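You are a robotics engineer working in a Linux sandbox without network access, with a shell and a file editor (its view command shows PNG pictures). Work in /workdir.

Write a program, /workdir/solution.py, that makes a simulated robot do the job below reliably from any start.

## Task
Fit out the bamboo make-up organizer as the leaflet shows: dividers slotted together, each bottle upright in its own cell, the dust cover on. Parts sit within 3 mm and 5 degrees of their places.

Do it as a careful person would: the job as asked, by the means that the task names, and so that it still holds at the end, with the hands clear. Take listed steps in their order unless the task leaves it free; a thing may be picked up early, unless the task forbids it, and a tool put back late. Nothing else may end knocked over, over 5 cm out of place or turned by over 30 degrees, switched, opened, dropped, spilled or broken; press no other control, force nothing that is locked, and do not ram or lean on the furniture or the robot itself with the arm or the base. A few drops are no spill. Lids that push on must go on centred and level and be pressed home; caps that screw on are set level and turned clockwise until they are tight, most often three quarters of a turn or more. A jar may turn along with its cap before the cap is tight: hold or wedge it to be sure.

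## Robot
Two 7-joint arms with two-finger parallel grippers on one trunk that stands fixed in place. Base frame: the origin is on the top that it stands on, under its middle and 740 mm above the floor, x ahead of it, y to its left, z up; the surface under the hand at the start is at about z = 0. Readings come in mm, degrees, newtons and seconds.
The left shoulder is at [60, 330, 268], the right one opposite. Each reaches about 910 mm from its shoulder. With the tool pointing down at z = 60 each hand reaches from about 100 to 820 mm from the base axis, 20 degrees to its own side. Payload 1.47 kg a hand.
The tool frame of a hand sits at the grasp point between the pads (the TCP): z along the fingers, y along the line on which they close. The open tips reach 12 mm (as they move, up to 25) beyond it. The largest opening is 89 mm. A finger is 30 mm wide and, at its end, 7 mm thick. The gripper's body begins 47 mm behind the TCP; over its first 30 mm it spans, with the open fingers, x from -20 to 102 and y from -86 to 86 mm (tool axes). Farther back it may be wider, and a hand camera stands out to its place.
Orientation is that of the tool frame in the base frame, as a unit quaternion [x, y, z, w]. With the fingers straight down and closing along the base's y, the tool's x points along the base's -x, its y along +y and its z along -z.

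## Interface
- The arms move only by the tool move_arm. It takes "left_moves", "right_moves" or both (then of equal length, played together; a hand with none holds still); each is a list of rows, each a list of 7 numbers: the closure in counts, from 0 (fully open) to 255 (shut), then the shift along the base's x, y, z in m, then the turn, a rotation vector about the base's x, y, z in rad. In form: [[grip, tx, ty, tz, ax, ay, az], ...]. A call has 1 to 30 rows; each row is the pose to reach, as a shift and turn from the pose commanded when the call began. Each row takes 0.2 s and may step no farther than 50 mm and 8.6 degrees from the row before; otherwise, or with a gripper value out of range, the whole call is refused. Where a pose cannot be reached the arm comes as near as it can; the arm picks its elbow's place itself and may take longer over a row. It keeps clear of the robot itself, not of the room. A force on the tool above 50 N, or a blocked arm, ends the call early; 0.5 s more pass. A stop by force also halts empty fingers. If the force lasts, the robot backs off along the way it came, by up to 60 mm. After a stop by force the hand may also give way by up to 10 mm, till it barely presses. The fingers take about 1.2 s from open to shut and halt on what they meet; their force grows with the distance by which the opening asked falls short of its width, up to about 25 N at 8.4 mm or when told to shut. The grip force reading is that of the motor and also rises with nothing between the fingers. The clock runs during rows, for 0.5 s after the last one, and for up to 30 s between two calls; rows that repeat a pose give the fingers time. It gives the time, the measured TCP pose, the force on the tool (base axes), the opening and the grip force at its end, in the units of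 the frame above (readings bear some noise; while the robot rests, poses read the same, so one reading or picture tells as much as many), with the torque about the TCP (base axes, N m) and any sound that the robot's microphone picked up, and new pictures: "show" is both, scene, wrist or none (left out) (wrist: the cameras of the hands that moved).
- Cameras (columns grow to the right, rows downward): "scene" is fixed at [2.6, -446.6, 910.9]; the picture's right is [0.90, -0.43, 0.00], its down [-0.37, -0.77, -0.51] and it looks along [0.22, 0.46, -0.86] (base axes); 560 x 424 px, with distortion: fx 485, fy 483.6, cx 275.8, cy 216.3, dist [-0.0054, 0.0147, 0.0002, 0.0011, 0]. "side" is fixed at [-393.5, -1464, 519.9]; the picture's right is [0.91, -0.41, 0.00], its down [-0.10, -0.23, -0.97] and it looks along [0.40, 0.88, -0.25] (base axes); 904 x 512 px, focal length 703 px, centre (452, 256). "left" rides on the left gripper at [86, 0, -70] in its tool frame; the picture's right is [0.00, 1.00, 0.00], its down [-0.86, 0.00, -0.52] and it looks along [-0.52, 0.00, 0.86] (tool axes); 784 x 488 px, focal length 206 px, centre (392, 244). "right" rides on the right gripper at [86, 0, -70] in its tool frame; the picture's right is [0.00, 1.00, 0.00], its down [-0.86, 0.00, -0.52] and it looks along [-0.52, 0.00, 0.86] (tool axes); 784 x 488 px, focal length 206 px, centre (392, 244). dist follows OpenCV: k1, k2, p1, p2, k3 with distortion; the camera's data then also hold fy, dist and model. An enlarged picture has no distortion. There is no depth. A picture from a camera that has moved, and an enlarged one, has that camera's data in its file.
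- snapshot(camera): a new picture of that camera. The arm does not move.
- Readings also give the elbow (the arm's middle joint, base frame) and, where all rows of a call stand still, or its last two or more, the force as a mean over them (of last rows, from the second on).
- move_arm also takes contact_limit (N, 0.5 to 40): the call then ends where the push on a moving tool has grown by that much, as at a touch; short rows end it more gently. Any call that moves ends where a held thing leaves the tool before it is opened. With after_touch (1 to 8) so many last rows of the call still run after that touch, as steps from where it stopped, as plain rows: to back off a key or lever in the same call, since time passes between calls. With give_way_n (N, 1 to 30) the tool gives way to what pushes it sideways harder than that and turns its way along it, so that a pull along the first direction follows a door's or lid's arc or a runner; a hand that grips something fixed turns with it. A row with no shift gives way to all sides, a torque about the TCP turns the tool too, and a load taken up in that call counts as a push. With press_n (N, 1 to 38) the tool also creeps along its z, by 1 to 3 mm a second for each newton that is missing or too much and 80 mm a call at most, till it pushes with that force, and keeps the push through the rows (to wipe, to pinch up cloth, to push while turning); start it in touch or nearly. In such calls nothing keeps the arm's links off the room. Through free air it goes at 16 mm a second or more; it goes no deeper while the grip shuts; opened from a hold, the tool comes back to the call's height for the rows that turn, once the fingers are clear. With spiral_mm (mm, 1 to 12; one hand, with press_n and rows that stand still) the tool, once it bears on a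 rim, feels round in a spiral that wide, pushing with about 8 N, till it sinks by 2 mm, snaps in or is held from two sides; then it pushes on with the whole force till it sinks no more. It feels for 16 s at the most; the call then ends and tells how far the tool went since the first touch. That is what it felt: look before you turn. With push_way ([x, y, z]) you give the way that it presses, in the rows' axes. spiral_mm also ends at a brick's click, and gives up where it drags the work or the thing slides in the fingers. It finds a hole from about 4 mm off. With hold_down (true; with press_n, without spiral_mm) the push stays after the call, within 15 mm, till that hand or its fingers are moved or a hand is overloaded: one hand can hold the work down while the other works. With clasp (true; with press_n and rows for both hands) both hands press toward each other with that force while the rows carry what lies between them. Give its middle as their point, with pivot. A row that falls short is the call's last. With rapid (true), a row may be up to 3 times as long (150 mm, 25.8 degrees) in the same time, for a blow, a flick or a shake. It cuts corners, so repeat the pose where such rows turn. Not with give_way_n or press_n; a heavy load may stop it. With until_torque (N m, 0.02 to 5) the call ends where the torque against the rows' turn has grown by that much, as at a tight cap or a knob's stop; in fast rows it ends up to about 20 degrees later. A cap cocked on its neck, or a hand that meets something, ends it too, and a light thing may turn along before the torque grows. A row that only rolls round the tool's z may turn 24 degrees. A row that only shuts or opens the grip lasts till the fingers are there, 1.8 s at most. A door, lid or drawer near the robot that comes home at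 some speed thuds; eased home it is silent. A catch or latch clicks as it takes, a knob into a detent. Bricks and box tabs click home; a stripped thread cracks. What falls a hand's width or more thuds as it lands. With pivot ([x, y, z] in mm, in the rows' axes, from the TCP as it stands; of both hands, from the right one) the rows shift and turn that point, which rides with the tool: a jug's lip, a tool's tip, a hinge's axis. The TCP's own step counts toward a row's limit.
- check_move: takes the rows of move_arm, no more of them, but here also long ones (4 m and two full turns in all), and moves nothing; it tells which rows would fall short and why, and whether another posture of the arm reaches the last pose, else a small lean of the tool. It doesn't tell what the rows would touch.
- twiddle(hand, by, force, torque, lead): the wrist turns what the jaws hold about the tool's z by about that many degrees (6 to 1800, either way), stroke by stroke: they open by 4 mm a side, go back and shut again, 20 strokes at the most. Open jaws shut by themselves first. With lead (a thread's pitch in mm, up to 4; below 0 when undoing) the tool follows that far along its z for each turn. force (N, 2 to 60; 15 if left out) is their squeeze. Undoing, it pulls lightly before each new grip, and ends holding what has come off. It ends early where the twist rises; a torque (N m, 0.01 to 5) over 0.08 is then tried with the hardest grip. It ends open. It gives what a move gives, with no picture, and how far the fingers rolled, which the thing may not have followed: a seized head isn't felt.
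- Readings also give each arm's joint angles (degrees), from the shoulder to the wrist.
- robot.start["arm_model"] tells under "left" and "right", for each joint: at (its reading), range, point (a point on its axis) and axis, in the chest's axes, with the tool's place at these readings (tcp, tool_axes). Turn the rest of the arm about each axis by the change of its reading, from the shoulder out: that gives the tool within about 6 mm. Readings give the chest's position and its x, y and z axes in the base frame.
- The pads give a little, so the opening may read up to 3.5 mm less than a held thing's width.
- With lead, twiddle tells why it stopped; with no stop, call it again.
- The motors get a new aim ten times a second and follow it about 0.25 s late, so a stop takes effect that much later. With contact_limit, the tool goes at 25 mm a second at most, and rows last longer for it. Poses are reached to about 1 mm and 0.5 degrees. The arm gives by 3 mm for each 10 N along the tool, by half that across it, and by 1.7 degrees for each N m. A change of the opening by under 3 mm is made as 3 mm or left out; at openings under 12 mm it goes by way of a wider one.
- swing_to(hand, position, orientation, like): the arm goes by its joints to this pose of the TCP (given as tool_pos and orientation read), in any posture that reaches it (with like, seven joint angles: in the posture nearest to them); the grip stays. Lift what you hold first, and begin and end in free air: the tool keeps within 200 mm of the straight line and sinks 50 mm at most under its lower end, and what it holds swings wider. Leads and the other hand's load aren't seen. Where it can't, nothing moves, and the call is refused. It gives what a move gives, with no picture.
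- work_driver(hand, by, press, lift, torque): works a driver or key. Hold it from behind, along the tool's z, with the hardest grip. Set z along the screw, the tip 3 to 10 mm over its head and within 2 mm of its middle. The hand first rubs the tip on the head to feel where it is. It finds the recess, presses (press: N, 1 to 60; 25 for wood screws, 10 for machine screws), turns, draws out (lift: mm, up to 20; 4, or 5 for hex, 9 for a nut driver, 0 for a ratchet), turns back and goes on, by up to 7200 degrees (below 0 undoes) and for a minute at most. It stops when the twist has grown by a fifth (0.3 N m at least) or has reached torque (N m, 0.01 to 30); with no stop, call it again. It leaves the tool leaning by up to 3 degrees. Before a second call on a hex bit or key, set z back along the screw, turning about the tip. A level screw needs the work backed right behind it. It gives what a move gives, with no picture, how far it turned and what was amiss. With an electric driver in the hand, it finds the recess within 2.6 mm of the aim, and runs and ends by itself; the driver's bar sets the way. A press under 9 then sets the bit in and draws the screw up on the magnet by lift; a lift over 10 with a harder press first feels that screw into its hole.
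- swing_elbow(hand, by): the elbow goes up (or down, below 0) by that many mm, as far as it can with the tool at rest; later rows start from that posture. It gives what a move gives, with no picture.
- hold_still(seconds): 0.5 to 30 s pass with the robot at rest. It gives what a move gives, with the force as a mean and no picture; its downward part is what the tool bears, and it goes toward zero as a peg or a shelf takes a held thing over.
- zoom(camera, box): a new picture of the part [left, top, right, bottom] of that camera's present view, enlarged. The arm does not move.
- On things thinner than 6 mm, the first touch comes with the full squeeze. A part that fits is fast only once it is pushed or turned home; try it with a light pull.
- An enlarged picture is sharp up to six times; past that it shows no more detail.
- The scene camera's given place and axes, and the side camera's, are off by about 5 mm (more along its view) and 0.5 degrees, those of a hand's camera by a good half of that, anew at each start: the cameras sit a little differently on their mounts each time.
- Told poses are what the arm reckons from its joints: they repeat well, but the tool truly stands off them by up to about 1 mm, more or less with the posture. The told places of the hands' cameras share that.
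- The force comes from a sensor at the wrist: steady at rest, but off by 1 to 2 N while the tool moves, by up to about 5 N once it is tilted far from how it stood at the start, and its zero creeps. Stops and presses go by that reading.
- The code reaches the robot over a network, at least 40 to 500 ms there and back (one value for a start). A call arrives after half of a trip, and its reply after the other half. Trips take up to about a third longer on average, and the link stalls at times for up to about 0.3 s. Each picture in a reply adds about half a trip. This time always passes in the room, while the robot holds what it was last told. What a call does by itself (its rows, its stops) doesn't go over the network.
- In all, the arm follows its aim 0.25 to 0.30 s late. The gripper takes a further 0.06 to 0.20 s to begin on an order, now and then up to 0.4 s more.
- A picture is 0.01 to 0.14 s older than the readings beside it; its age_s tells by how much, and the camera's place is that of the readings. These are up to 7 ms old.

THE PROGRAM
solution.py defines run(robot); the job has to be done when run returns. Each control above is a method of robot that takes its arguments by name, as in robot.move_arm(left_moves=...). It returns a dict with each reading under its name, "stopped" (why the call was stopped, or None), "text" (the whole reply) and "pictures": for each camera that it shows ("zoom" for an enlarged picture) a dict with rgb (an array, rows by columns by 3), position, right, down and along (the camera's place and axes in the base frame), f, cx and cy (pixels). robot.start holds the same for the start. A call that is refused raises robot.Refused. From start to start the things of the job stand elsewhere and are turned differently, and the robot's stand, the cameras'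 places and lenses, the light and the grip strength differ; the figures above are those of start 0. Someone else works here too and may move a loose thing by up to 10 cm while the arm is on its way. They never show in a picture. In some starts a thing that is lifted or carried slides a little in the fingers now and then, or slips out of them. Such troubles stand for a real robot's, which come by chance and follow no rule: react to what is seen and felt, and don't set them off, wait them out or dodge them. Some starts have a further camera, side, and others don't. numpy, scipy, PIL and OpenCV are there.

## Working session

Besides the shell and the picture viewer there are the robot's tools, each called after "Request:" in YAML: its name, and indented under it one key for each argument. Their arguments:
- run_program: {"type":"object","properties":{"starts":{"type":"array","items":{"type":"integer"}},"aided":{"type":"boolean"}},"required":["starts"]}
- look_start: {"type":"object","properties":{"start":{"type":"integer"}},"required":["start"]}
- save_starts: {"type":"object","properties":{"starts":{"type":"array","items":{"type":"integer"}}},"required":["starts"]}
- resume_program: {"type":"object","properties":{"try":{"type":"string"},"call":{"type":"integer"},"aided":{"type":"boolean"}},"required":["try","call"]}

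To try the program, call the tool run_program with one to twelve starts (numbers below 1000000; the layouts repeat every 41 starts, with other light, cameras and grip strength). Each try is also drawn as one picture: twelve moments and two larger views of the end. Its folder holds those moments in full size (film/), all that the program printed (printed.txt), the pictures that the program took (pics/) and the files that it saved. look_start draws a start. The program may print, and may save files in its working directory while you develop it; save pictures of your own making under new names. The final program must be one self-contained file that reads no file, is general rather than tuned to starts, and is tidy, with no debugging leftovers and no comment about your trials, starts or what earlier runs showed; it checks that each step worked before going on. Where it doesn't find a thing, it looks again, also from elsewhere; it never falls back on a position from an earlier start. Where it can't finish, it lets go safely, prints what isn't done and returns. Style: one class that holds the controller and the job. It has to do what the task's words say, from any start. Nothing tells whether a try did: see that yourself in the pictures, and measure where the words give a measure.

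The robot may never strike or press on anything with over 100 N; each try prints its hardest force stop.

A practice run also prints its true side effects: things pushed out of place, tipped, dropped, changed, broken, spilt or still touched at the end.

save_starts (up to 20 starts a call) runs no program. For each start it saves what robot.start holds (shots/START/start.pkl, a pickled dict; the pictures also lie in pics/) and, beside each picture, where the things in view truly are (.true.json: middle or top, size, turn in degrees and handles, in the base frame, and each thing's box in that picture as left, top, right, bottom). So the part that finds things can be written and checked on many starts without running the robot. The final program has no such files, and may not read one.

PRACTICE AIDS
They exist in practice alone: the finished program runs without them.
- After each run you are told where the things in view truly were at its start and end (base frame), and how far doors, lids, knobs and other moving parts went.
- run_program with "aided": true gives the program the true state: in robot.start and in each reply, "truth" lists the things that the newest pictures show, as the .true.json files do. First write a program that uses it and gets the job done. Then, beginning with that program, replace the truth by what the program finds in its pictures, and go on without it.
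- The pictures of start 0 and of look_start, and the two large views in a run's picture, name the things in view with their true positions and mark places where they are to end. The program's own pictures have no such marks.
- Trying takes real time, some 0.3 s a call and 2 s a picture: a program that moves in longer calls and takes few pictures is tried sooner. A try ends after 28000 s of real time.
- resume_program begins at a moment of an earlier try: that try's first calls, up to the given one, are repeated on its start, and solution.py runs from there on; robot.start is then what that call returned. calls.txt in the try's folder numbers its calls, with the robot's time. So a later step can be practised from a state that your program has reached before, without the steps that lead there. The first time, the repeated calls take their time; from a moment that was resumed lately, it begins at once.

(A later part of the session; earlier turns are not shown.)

View /tmp/m.png

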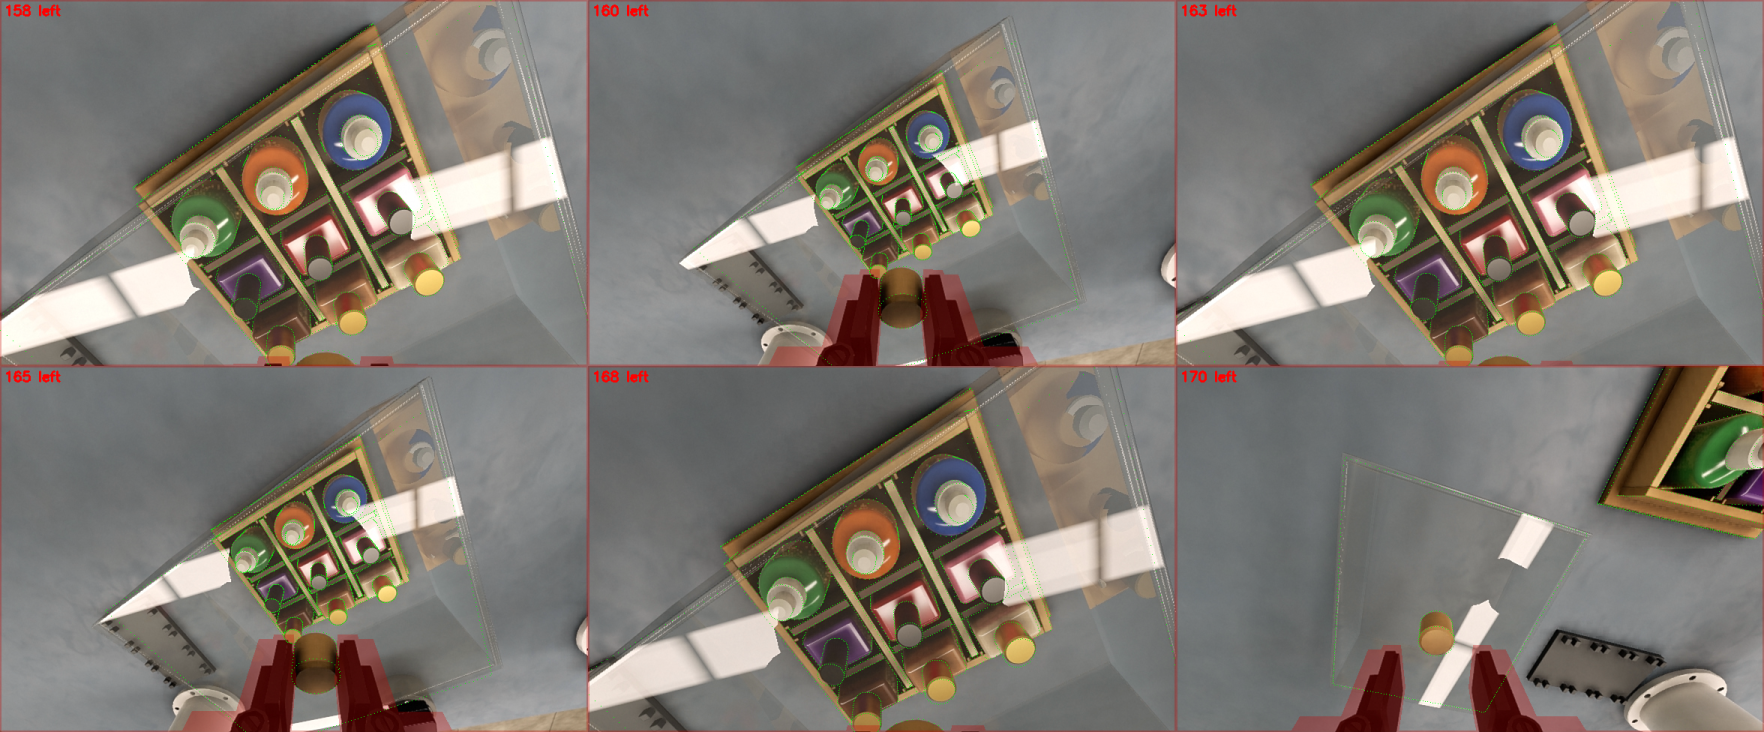

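```bash
cd /workdir; cat dev/src/a_geometry.py dev/src/b_things.py dev/src/c_vision.py
```

```text
"""Fits out the bamboo make-up organizer: dividers, bottles and dust cover, in the leaflet's order.

Lengths are in mm and angles in degrees. A pose is a 4 x 4 matrix in the base frame. Each thing has a shape made
of convex solids, which serves to find it in the hand cameras' pictures and to keep the hands clear of it.
"""
import heapq
import itertools
from operator import itemgetter
from types import SimpleNamespace as Record

import cv2
import numpy as np
from numpy.linalg import inv, norm
from scipy.optimize import least_squares
from scipy.spatial import ConvexHull, KDTree
from scipy.spatial.transform import Rotation

first_of = itemgetter(0)


# ---------------------------------------------------------------- poses

def frame(place, axes=np.eye(3)):
    pose = np.eye(4)
    pose[:3, :3], pose[:3, 3] = axes, place
    return pose


def spin(axis, angle):
    return frame((0, 0, 0), Rotation.from_euler(axis, angle, degrees=True).as_matrix())


def level(x, y, yaw=0.0, z=0.0):
    return frame((x, y, z)) @ spin('z', yaw)


def twist(step):
    """The pose for a shift followed by a rotation vector."""
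    return frame(step[:3], Rotation.from_rotvec(step[3:], degrees=True).as_matrix())


def untwist(pose):
    return np.r_[pose[:3, 3], Rotation.from_matrix(pose[:3, :3]).as_rotvec(degrees=True)]


def carry(pose, points):
    return np.asarray(points, float) @ pose[:3, :3].T + pose[:3, 3]


def wrap(angle, period=360):
    return (angle + period / 2) % period - period / 2


def bearing(vector):
    return np.degrees(np.arctan2(vector[1], vector[0]))


def yaw_of(pose):
    return bearing(pose[:2, 0])


def raised(pose, height):
    return frame((0, 0, height)) @ pose


def stands(pose):
    return pose[2, 2] > 0.8


def thinned(poses, count):
    """At most so many of the poses, evenly spread, with the first and the last."""
    return [poses[i] for i in np.unique(np.linspace(0, len(poses) - 1, count).round().astype(int))]


def unit(angle):
    return np.array([np.cos(np.radians(angle)), np.sin(np.radians(angle)), 0.0])


# ---------------------------------------------------------------- shapes

def block(xs, ys, zs):
    return np.array(list(itertools.product(xs, ys, zs)), float)


def disc(span, step):
    """Level shifts on a grid, out to the span."""
    line = np.arange(-(span // step), span // step + 1) * step
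    shifts = block(line, line, [0])
    return shifts[norm(shifts, axis=1) <= span + step / 2]


def turned(*profile):
    """Corners of a round solid, given as (radius, height) pairs."""
    return np.array([r * unit(a) + (0, 0, z) for r, z in profile for a in range(0, 360, 9)])


def rounded(x, y, z, radius):
    """Corners of a box with rounded edges that stands on the origin."""
    ball = np.array([np.cos(np.radians(b)) * unit(a) + (0, 0, np.sin(np.radians(b)))
                     for a in range(0, 91, 30) for b in range(0, 91, 30)])
    corner = np.array([x, y, z]) / 2 - radius + radius * ball
    return np.vstack([corner * signs for signs in block((-1, 1), (-1, 1), (-1, 1))]) + (0, 0, z / 2)


def hull_edges(corners, hull, pitch):
    """Samples along a solid's edges: place, direction, the normals of the two faces, and length."""
    samples = []
    for i, (triangle, normal) in enumerate(zip(hull.simplices, hull.equations[:, :3])):
        for k, j in enumerate(hull.neighbors[i]):
            other = hull.equations[j, :3]
            if j > i and normal @ other < 0.9999:
                a, b = corners[np.delete(triangle, k)]
                length = norm(b - a)
                count = max(1, round(length / pitch))
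                samples += [[*(a + (b - a) * (n + 0.5) / count), *(b - a) / length, *normal, *other, length / count]
                            for n in range(count)]
    return np.array(samples)


def shape(*solids, pitch=2.5, stress_ends=0):
    """Face planes and samples of edges and skin, for convex solids that are each given as (paint, corners).

    Clear solids hide nothing and show no edges; a seam's edges show as bright lines. Where solids of one paint
    join there is no edge. A long thin shape may have its short edges count for more.
    """
    hulls = [(paint, corners, ConvexHull(corners)) for paint, corners in solids]
    planes, edges, skin, paints, cloud = [], [], [], [], []
    rng = np.random.default_rng(0)
    for paint, corners, hull in hulls:
        own, triangles = hull_edges(corners, hull, pitch), corners[hull.simplices]
        area = norm(np.cross(triangles[:, 1] - triangles[:, 0], triangles[:, 2] - triangles[:, 0]), axis=1) / 2
        picks = rng.choice(len(area), int(area.sum() / pitch ** 2) + 1, p=area / area.sum())
        spots = np.einsum('nk,nkd->nd', rng.dirichlet((1, 1, 1), len(picks)), triangles[picks])
        cloud += [own[:, :3], spots]
        for faces in (h.equations for p, _, h in hulls if p == paint and h is not hull):
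            own = own[(own[:, :3] @ faces[:, :3].T + faces[:, 3]).max(1) > 0.01]
        own[:, 12] *= 1 + stress_ends * (abs(own[:, 3]) < 0.9)
        if paint != 'clear':
            edges.append(np.c_[own, np.full(len(own), paint == 'seam')])
        if paint not in ('clear', 'seam'):
            planes.append(np.unique(hull.equations.round(5), axis=0))
            skin.append(np.c_[spots, hull.equations[picks, :3]][::4])
            paints += [paint] * len(skin[-1])
    corners, cloud = np.vstack([c for _, c in solids]), np.vstack(cloud)
    low, high = corners.min(0), corners.max(0)
    return Record(planes=planes, edges=np.vstack(edges), skin=np.vstack(skin), paints=np.array(paints),
                  cloud=cloud[np.unique(cloud // (2 * pitch), axis=0, return_index=True)[1]],
                  box=np.array([low, high]), corners=block(*zip(low, high)), middle=(low + high) / 2,
                  radius=norm(high - low) / 2)


def grounded(form, stance):
    """The pose of a shape that is turned as in the stance and rests on the table with its middle over the origin."""
    corners = form.corners @ stance[:3, :3].T
    return frame((*-corners.mean(0)[:2], -corners[:, 2].min()), stance[:3, :3])


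def lies_over(body, place, margin=0):
    """Whether a place lies over the footprint of a body that has been found."""
    if body.pose is None:
        return False
    return (abs(carry(inv(body.pose), (*place[:2], 0))) < body.shape.box[1] + margin)[:2].all()


def gap_to(boxes, points):
    """The least distance between boxes, each given as its lower and upper corner, and points."""
    outside = np.maximum(np.maximum(boxes[:, None, 0] - points, points - boxes[:, None, 1]), 0)
    return np.sqrt((outside ** 2).sum(2).min(initial=1e4))


def gaps_to_rays(places, starts, eye):
    """How far places lie from the stretches between starts and the eye."""
    rays = eye - starts
    along = np.clip(((places - starts) * rays).sum(-1) / (rays * rays).sum(-1), 0, 1)
    return norm(starts + along[:, None] * rays - places, axis=1)


def blocked(points, eye, body, grow):
    """Which of the points the body hides from the eye, with its solids grown by so much."""
    back = inv(body.pose)
    points, eye = carry(back, points), carry(back, eye)
    near = np.flatnonzero(gaps_to_rays(body.shape.middle, points, eye) < body.shape.radius + 2 * abs(grow))
    hidden = np.zeros(len(points), bool)
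    for planes in body.shape.planes if len(near) else ():
        a = points[near] @ planes[:, :3].T + planes[:, 3] - grow
        b = planes[:, :3] @ eye + planes[:, 3] - grow
        t = a / np.where(a == b, 1e-9, a - b)
        enter = np.where(a > 0, np.where(b > 0, 2, t), 0).max(1)
        leave = np.where((a <= 0) & (b > 0), t, 1).min(1)
        hidden[near[enter < leave]] = True
    return hidden


# ---------------------------------------------------------------- the organizer and its parts

FLOOR, RIM, RACK_POSTS = 8.0, 38.0, 18.0
LONG_SLOTS, SHORT_SLOTS = (-30.5, 14.5), (-26.5, 26.5)
CELL_ROWS = (-53.0, 0.0, 53.0)
RACK_ROWS = (-60.0, -20.0, 20.0, 60.0)


def tray_shape():
    solids = [block((-79, 79), (-91, 91), (0, FLOOR))]
    for s in (-1, 1):
        solids += [block((s * 65, s * 71), (-77, 77), (FLOOR, RIM)), block((-71, 71), (s * 77, s * 83), (FLOOR, RIM))]
    return shape(*[('wood', c) for c in solids])


def divider_shape(paint, length, notches, notched_on_top):
    """A divider that stands on the origin: a whole half, and a half in three pieces between the notches."""
    end = length / 2
    whole, cut = ((0, 4, 15), (15, 26, 30)) if notched_on_top else ((15, 26, 30), (0, 4, 15))

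    def piece(left, right, heights):
        outline = []
        for z in heights:
            outer = z in (0, 30)
            outline += [(x - s * outer * (2 if abs(x) == end else 1.2), y, z)
                        for x, s in ((left, -1), (right, 1)) for y in (-2.5, 2.5)]
        return paint, np.array(outline, float)

    a, b = notches
    return shape(piece(-end, end, whole), piece(-end, a - 3, cut), piece(a + 3, b - 3, cut), piece(b + 3, end, cut),
                 pitch=1.7, stress_ends=3)


def rack_shape(dividers):
    """The holder and the dividers that stand in it, as one shape."""
    return shape(('dark', HOLDER.corners), *[(d.paint, d.shape.corners + (0, d.rack_row, FLOOR)) for d in dividers],
                 stress_ends=2)


def bottle_shape(kind, colour):
    if kind == 'serum':
        return shape((colour, turned((17.5, 0), (19.5, 2), (19.5, 41), (17, 46), (11, 49))),
                     ('white', turned((10, 49), (10, 62))), ('white', turned((6, 62), (6, 74), (3.5, 77))))
    if kind == 'lacquer':
        return shape((colour, rounded(31, 39, 36, 4)), ('black', turned((8, 36), (8, 70))))
    return shape((colour, rounded(24, 39, 50, 3.5)), ('gold', turned((9.5, 50), (9.5, 74))))


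COLOURS = {'foundation': ('cream', 'beige', 'brown'), 'lacquer': ('pink', 'red', 'purple'),
           'serum': ('blue', 'orange', 'green')}

TRAY = tray_shape()
RIBS = shape(*[('wood', block((x + s * 3.5, x + s * 6.5), (e * 74, e * 77), (FLOOR, RIM)))
               for x in LONG_SLOTS for s in (-1, 1) for e in (-1, 1)])
LONG = divider_shape('walnut', 153, SHORT_SLOTS, True)
SHORT = divider_shape('maple', 129, LONG_SLOTS, False)
HOLDER = shape(('dark', block((-40, 40), (-75, 75), (0, FLOOR))))
KNOB = shape(('wood', turned((12, 87), (12, 109))))
COVER = shape(('wood', turned((12, 87), (12, 109))), ('clear', block((-75, 75), (-87, 87), (0, 87))),
              ('seam', block((-73.7, 73.7), (-85.7, 85.7), (84.5, 84.51))))
SHEET = shape(('paper', np.array([(x, y, z) for x in (-210, 210) for y, z in ((-96, 0), (38, 265), (40, 264))])),
              pitch=8)
LEAFLET = shape(('paper', np.array([(x, y, z) for x in (-210, 210) for y, z in ((-96, 0), (38, 265), (97, 0))])),
                pitch=5)
WALL_BEHIND_LEAFLET = 125
PILLAR = shape(('robot', turned((63, 0), (63, 10))), ('robot', turned((48, 0), (48, 160), (62, 330))), pitch=5)
POST = shape(('robot', turned((50, 0), (50, 48))), ('robot', block((-120, 70), (-28, 28), (90, 112))),
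             ('robot', np.vstack([turned((22, 0)), turned((22, 600)) - (140, 0, 0)])), pitch=5)

# Ranges of hue, saturation and lightness, from CIE Lab.
ANY_HUE = (-180, 180)
PAINTS = {
    'cream': ((70, 92), (13, 30), (35, 90)), 'beige': ((56, 68), (30, 56), (25, 68)),
    'brown': ((38, 56), (25, 62), (6, 38)), 'pink': ((-2, 16), (28, 65), (25, 70)),
    'red': ((22, 37), (62, 130), (12, 45)), 'purple': ((-54, -36), (45, 110), (6, 35)),
    'blue': ((-80, -66), (45, 100), (10, 45)), 'orange': ((45, 61), (64, 95), (20, 62)),
    'green': ((135, 151), (35, 80), (14, 55)), 'gold': ((70, 98), (35, 80), (18, 95)),
    'wood': ((68, 83), (40, 70), (20, 75)), 'maple': ((77, 100), (14, 48), (25, 95)),
    'walnut': ((35, 62), (20, 60), (4, 45)), 'black': (ANY_HUE, (0, 200), (0, 14)),
    'white': (ANY_HUE, (0, 15), (62, 100)), 'paper': (ANY_HUE, (0, 14), (60, 100)),
    'grey': (ANY_HUE, (0, 6), (25, 66)), 'slate': ((-170, -50), (0, 25), (20, 70)),
}
TABLE_PAINTS = ('grey', 'slate')


# ---------------------------------------------------------------- the hand

def tip_reach(opening):
    """How far the fingertips reach beyond the TCP."""
    return np.interp(opening, (40, 70, 89), (25, 19, 12))


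def hand_blocks(opening):
    """The hand as boxes in the tool frame, each as its lower and upper corner."""
    inner, tip = opening / 2, tip_reach(opening)
    boxes = [((-38, -55, -150), (38, 55, -47)), ((-60, -40, -122), (0, 40, -80)),
             ((38, -20, -102), (108, 20, -60)), ((-55, -55, -300), (55, 55, -150))]
    for near, far, top, bottom in ((0, 8, tip - 4, tip), (0, 15, tip - 45, tip - 4), (0, 30, tip - 65, tip - 45),
                                   (0, max(64 - inner, 42), -75, tip - 60)):
        boxes += [((-15, inner + near, top), (15, inner + far, bottom)),
                  ((-15, -inner - far, top), (15, -inner - near, bottom))]
    return np.array(boxes, float)


def pointing_down(heading, tilt=0.0):
    """The tool's axes with its camera toward the heading; a tilt above 0 lifts the camera."""
    return spin('z', heading) @ spin('x', 180) @ spin('y', tilt)


def heading_of(tool):
    return bearing(tool[:2, 1]) + 90


def wrist_of(tool):
    return carry(tool, (0, 0, -247))


# ---------------------------------------------------------------- pictures

# How far a thing on the table, or a camera on its hand, may plausibly shift and turn in a fit.
ON_TABLE = (8, 8, 0, 0, 0, 8)
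MOUNT_PLAY = (3, 3, 3, 0.5, 0.5, 0.5)


def eye_of(view):
    return view.told @ view.mount.pose


def project(view, points):
    """Pixel places and depths of points in the base frame."""
    local = carry(inv(eye_of(view)), points)
    depth = np.maximum(local[..., 2], 1.0)
    return view.centre + view.focal * local[..., :2] / depth[..., None], depth


def cached(view, key, make):
    if key not in view.cache:
        view.cache[key] = make()
    return view.cache[key]


def colours(view, octave):
    if octave == 0:
        return cached(view, 0, lambda: cv2.GaussianBlur(view.rgb.astype(np.float32), (0, 0), 0.8))
    return cached(view, octave, lambda: cv2.pyrDown(colours(view, octave - 1)))


def slopes(view, octave):
    """The colour gradient's products xx, xy and yy."""
    def make():
        gx, gy = (cv2.Sobel(colours(view, octave), cv2.CV_32F, *d, scale=1 / 8) for d in ((1, 0), (0, 1)))
        return np.dstack([(gx * gx).mean(2), (gx * gy).mean(2), (gy * gy).mean(2)])
    return cached(view, ('slopes', octave), make)


def tones(view, pixels):
    """Hue, saturation and lightness at the pixel places."""
    smooth = cached(view, 'smooth', lambda: cv2.GaussianBlur(view.rgb, (0, 0), 0.8))
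    lab = cv2.cvtColor(sample(smooth, pixels).reshape(1, -1, 3) / np.float32(255), cv2.COLOR_RGB2Lab)
    light, a, b = lab.reshape(-1, 3).T.reshape((3,) + pixels.shape[:-1])
    return np.degrees(np.arctan2(b, a)), 100 * np.hypot(a, b) / (light + 16), light


def likeness(view, paint, pixels):
    """From 0 to 1, how well the pixel places match the paint; 'any' stands for all but the table's."""
    if paint == 'any':
        return 1 - np.maximum(*(likeness(view, other, pixels) for other in TABLE_PAINTS))
    match = np.float32(1)
    for tone, (low, high), soft in zip(tones(view, pixels), PAINTS[paint], (7, 8, 10)):
        match = match * np.clip(1 - np.maximum(low - tone, tone - high) / soft, 0, 1)
    return match


def uncovered(view):
    """1 where the picture is free of the camera's own hand, else 0."""
    def make():
        mask = np.zeros(view.rgb.shape[:2], np.float32)
        mask[2:-2, 2:-2] = 1
        boxes = hand_blocks(view.opening)
        for low, high in [((-38, -55, -58), (38, 55, -47)), *boxes[4:]]:
            pixels, _ = project(view, carry(view.tool, block(*zip(np.subtract(low, 0.7), np.add(high, 0.7)))))
            cv2.fillConvexPoly(mask, cv2.convexHull(pixels.clip(-2e4, 2e4).round().astype(np.int32)), 0)
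        return mask
    return cached(view, 'uncovered', make)


def sample(image, pixels, octave=0):
    """The image's values at the pixel places, which may have any leading shape."""
    spots = pixels.reshape(-1, 2) / 2 ** octave
    count = len(spots)
    spots = np.vstack([spots, np.zeros((1024 - count % 1024, 2))]).clip(-9e3, 9e3).astype(np.float32)
    values = cv2.remap(image, spots.reshape(-1, 1024, 2), None, cv2.INTER_LINEAR)
    return values.reshape(len(spots), -1)[:count].reshape(pixels.shape[:-1] + image.shape[2:])


def in_sight(view, points, others, body=None):
    """Which points nothing hides; the edge of the picture and the hand are left to `uncovered`."""
    eye, seen = eye_of(view)[:3, 3], np.ones(len(points), bool)
    if len(points) and len(others):
        middle = points.mean(0)
        gaps = gaps_to_rays(np.array([carry(other.pose, other.shape.middle) for other in others]), middle, eye)
        spread = norm(points - middle, axis=1).max() + 2
        for other in (other for other, gap in zip(others, gaps) if gap < other.shape.radius + spread):
            seen[seen] = ~blocked(points[seen], eye, other, 1.0)
    if body is not None:
        seen[seen] = ~blocked(points[seen], eye, body, -0.15)
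    return seen


def outline(view, body, others):
    """Places, directions, lengths and line flags of the body's silhouette and crease samples in sight."""
    edges = body.shape.edges
    rays = carry(inv(body.pose), eye_of(view)[:3, 3]) - edges[:, :3]
    one, two = (edges[:, 6:9] * rays).sum(1), (edges[:, 9:12] * rays).sum(1)
    crease = (edges[:, 6:9] * edges[:, 9:12]).sum(1) < 0.5
    edges = edges[(one * two < 0) | (crease & (one > 0))]
    points = carry(body.pose, edges[:, :3])
    seen = in_sight(view, points, others, body)
    return points[seen], edges[seen, 3:6] @ body.pose[:3, :3].T, edges[seen, 12], edges[seen, 13] > 0


def skin_in_sight(view, body, others):
    """Places and paints of some skin samples that face the camera."""
    points = carry(body.pose, body.shape.skin[:, :3])
    rays = eye_of(view)[:3, 3] - points
    facing = ((body.shape.skin[:, 3:] @ body.pose[:3, :3].T) * rays).sum(1) / norm(rays, axis=1)
    picks = np.flatnonzero((facing > 0.3) & np.isin(body.shape.paints, list(PAINTS)))
    picks = picks[::1 + len(picks) // 150]
    picks = picks[in_sight(view, points[picks], others, body)]
    return points[picks], body.shape.paints[picks]


def across(view, points, directions):
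    """Pixel places, depths and unit normals in the picture of edge samples."""
    pixels, depth = project(view, points)
    along = project(view, points + directions)[0] - pixels
    along /= np.maximum(norm(along, axis=-1, keepdims=True), 1e-9)
    return pixels, depth, along[..., ::-1] * (-1, 1)


def octave_for(view, depth, size):
    """The octave of the picture in which a pixel spans about so many mm."""
    return int(np.clip(np.round(np.log2(size * view.focal / np.median(depth))), 0, 5))


def rate_shifts(body, shifts, views, others, step):
    """For each shift of the body, from 0 to 1, how well edges and colours in the views bear it out."""
    edge_sum = edge_count = paint_sum = paint_count = 1e-6
    for view in views:
        samples = outline(view, body, others)
        points, directions, lengths, lines = (s[::1 + len(s) // 160] for s in samples)
        if len(points) < 5:
            continue
        pixels, depth, normals = across(view, points + shifts[:, None], directions)
        octave = octave_for(view, depth, step / 2)
        xx, xy, yy = np.moveaxis(sample(slopes(view, octave), pixels, octave), -1, 0)
        over = np.maximum(xx * normals[..., 0] ** 2 + 2 * xy * normals.prod(-1) + yy * normals[..., 1] ** 2, 0)
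        strength = np.maximum(np.sqrt(over) - np.sqrt(np.maximum(xx + yy - over, 0)), 0)
        if lines.any():
            octave = octave_for(view, depth, 1.2)
            left, mid, right = (sample(colours(view, octave), pixels + k * 2 ** octave * normals, octave).mean(-1)
                                for k in (-2, 0, 2))
            strength = np.where(lines, 2 * np.maximum(mid - np.maximum(left, right), 0), strength)
        weight = sample(uncovered(view), pixels) * lengths / lengths.sum()
        edge_sum = edge_sum + (weight * strength / (strength + 4)).sum(1)
        edge_count = edge_count + weight.sum(1)
        points, paints = skin_in_sight(view, body, others)
        for paint in set(paints):
            pixels, _ = project(view, points[paints == paint] + shifts[:, None])
            weight = sample(uncovered(view), pixels) / len(points)
            paint_sum = paint_sum + (weight * likeness(view, paint, pixels)).sum(1)
            paint_count = paint_count + weight.sum(1)
    floor = np.full(len(shifts), 0.6)
    return 0.7 * edge_sum / np.maximum(edge_count, floor) + 0.3 * paint_sum / np.maximum(paint_count, floor)


def search(form, poses, views, others, shifts, step):
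    """Each pose at the best of the shifts, which lie a step apart, as (rating, pose), the best first."""
    found = []
    for pose in poses:
        ratings = rate_shifts(Record(shape=form, pose=pose), shifts, views, others, step)
        found.append((ratings.max(), frame(shifts[ratings.argmax()]) @ pose))
    return sorted(found, key=first_of, reverse=True)


def nearest_edges(view, pixels, normals, depth, reach, lines):
    """Offset along the normal, in pixels, and strength of the clearest step, or bright line, within the reach."""
    octave = octave_for(view, depth, 1.2 if lines else reach / 4)
    scale = 2 ** octave
    width = np.maximum(reach * view.focal / depth / scale, 1.2)[:, None]
    steps = np.arange(-np.ceil(width.max()) - 3, np.ceil(width.max()) + 3.1, 0.5)
    line = pixels[:, None] + scale * steps[:, None] * normals[:, None]
    along = scale * normals[:, None, ::-1] * (1, -1)
    profile = sum(sample(colours(view, octave), line + k * along, octave) for k in (-1.5, -0.5, 0.5, 1.5)) / 4
    if lines:
        grey = profile.mean(2)
        answer = np.maximum(grey[:, 4:-4] - np.maximum(grey[:, :-8], grey[:, 8:]), 0)
    else:
        answer = norm(profile[:, 5:-3] - profile[:, 3:-5], axis=2) / np.sqrt(3)
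    before, here, after, steps = answer[:, :-2], answer[:, 1:-1], answer[:, 2:], steps[5:-5]
    peaks = np.where((here >= before) & (here > after), here, 0)
    best = np.arange(len(pixels)), (np.sqrt(peaks) * np.exp(-0.5 * (steps / width) ** 2)).argmax(1)
    bend = np.minimum(before[best] - 2 * here[best] + after[best], -1e-6)
    return scale * (steps[best[1]] + 0.25 * np.clip((before[best] - after[best]) / bend, -2, 2)), peaks[best]


def fit(body, views, others, freedom, reach=4.0, axes=np.eye(3), mount=None):
    """Moves the body till its edges lie on those in the views, and tells which share of them then does.

    The freedom gives how far it may plausibly shift along and turn about the axes. With a mount, the place of
    the camera on its hand is fitted too.
    """
    spread = np.maximum(np.r_[freedom, MOUNT_PLAY if mount else ()], 1e-5)
    moved, share = np.zeros(len(spread)), 0.0
    for near in np.geomspace(reach, 0.5, 7):
        pivot = frame(carry(body.pose, body.shape.middle), axes)
        rows, misses, weights, met, total = [], [], [], 0.0, 0.0
        for view in views:
            samples = outline(view, body, others)
            inside = sample(uncovered(view), project(view, samples[0])[0]) > 0.99
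            points, directions, lengths, lines = (s[inside] for s in samples)
            if len(points) < 5:
                continue
            pixels, depth, normals = across(view, points, directions)
            offset, strength = nearest_edges(view, pixels, normals, depth, near, False)
            if lines.any():
                offset, strength = np.where(lines, nearest_edges(view, pixels, normals, depth, near, True),
                                            (offset, strength))
            eye, grain = eye_of(view), depth / view.focal
            push = np.c_[normals, -(normals * (pixels - view.centre)).sum(1) / view.focal] @ eye[:3, :3].T
            row = [sign * np.c_[push @ at[:3, :3], np.radians(np.cross(points - at[:3, 3], push)) @ at[:3, :3]]
                   for sign, at in [(1, pivot)] + [(-1, eye)] * bool(mount)]
            miss, slack = offset * grain, np.maximum(near, 1.2 * grain)
            rows.append(np.hstack(row))
            misses.append(miss)
            weights.append(lengths / 5 * strength / (strength + 4) / (1 + (2 * miss / slack) ** 2) ** 2
                           / (0.04 + (0.4 * grain) ** 2))
            met += lengths[(abs(miss) < 1.3 * slack) & (strength > 1.5)].sum()
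            total += lengths.sum()
        if total < 30:
            return 0.0
        rows, misses, weights = np.vstack(rows), np.hstack(misses), np.hstack(weights)
        change = np.linalg.solve(rows.T @ (rows * weights[:, None]) + np.diag(spread ** -2),
                                 rows.T @ (weights * misses) - moved / spread ** 2)
        moved += change
        body.pose = pivot @ twist(change[:6]) @ inv(pivot) @ body.pose
        if mount:
            mount.pose = mount.pose @ twist(change[6:])
        share = met / total
    return share


def paint_map(paint, grid, views, others):
    """The mean likeness to the paint at points, over the views that cover them."""
    total, seen = np.zeros(len(grid), np.float32), np.zeros(len(grid), np.float32)
    for view in views:
        pixels, depth = project(view, grid)
        covered = np.flatnonzero((sample(uncovered(view), pixels) > 0.5) & (depth < 700))
        if len(covered):
            match = likeness(view, paint, pixels[covered])
            match[match > 0.05] *= in_sight(view, grid[covered[match > 0.05]], others)
            total[covered] += match
            seen[covered] += 1
    return total / np.maximum(seen, 1)


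def table_outline(views):
    """The convex outline of the table top."""
    xs, ys = np.arange(-300, 900, 10), np.arange(-800, 800, 10)
    grid = block(xs, ys, [0])
    match = sum(paint_map(paint, grid, views, []) for paint in TABLE_PAINTS)
    mask = (match > 0.7).reshape(len(xs), len(ys)).astype(np.uint8)
    _, labels = cv2.connectedComponents(cv2.morphologyEx(mask, cv2.MORPH_OPEN, np.ones((5, 5))))
    top = labels.ravel() == 1 + np.bincount(labels.ravel(), minlength=2)[1:].argmax()
    return ConvexHull(grid[top, :2]).equations


def within(outline_planes, points, margin):
    return (points[..., :2] @ outline_planes[:, :2].T + outline_planes[:, 2]).max(-1) < -margin


def colour_spots(paint, height, radius, views, others, table, count):
    """The likeliest places on the table for a patch of this paint, seen at this height."""
    pitch = max(4.0, radius / 5)
    xs, ys = np.arange(-200, 800, pitch), np.arange(-750, 750, pitch)
    grid = block(xs, ys, [height])
    mean = (paint_map(paint, grid, views, others) * within(table, grid, 35)).reshape(len(xs), len(ys))
    near, far = (cv2.GaussianBlur(mean, (0, 0), k * radius / pitch) for k in (0.6, 1.5))
    patch, spots = (near - far).ravel(), []
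    while len(spots) < count and patch.max() > 0.02:
        spots.append(grid[patch.argmax(), :2])
        patch[norm(grid[:, :2] - spots[-1], axis=1) < 1.6 * radius] = 0
    return spots


def best_views(views, place, others, count=3):
    """The views that show the surroundings of a place most fully and finely."""
    points, rated = place + block((-20, 20), (-20, 20), (0, 25)), []
    for view in views:
        pixels, depth = project(view, points)
        share = (sample(uncovered(view), pixels) * in_sight(view, points, others)).mean()
        if share > 0.3:
            rated.append((share ** 2 * min(view.focal / depth.mean(), 2), view))
    return [view for _, view in sorted(rated, key=first_of, reverse=True)[:count]]


def rating(body, views, others, step=2.5):
    return float(rate_shifts(body, np.zeros((1, 3)), views, others, step)[0])


def best_fit(form, guesses, views, others, shifts, step, freedom, axes=np.eye(3)):
    """The best of the poses guessed for a shape, shifted and refined, as (rating, pose)."""
    best = 0.0, guesses[0]
    for _, pose in search(form, guesses, views, others, shifts, step)[:3]:
        body = Record(shape=form, pose=pose)
        fit(body, views, others, freedom, 1.3 * step, axes)
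        best = max(best, (rating(body, views, others, min(step, 2.5)), body.pose), key=first_of)
    return best


def best_apart(form, found, others):
    """The best of the matches, each given as (rating, pose), that lie where nothing else is."""
    taken = np.array([carry(other.pose, other.shape.middle) for other in others])
    return max(((score, pose) for score, pose in found if norm(taken - carry(pose, form.middle), axis=1).min() > 20),
               key=first_of, default=(0, np.eye(4)))


def fit_mount(body, views, others, mount):
    """Fits a camera's mount along with the pose of a thing on the table; tells which share of its edges is met.

    Each view is first matched alone, since the mount may be off by as much as lies between parallel edges.
    """
    start, corners, seen = body.pose, body.shape.corners, []
    guesses = [start @ level(0, 0, yaw, z) for yaw in (-1.5, 0, 1.5) for z in (-8, -4, 0, 4, 8)]
    for view in views:
        _, pose = best_fit(body.shape, guesses, [view], others, disc(16, 1.5), 1.5, (8, 8, 4, 0, 0, 8))
        seen.append(project(view, carry(pose, corners)))

    def misses(unknown):
        mount.pose, body.pose = twist(unknown[:6]), start @ level(*unknown[6:])
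        gaps = [(project(view, carry(body.pose, corners))[0] - pixels) * depth[:, None] / view.focal
                for view, (pixels, depth) in zip(views, seen)]
        return np.r_[np.ravel(gaps), unknown[:6] / MOUNT_PLAY]

    misses(least_squares(misses, np.zeros(9), loss='soft_l1').x)
    return fit(body, views, others, ON_TABLE, 2.5, mount=mount)
```

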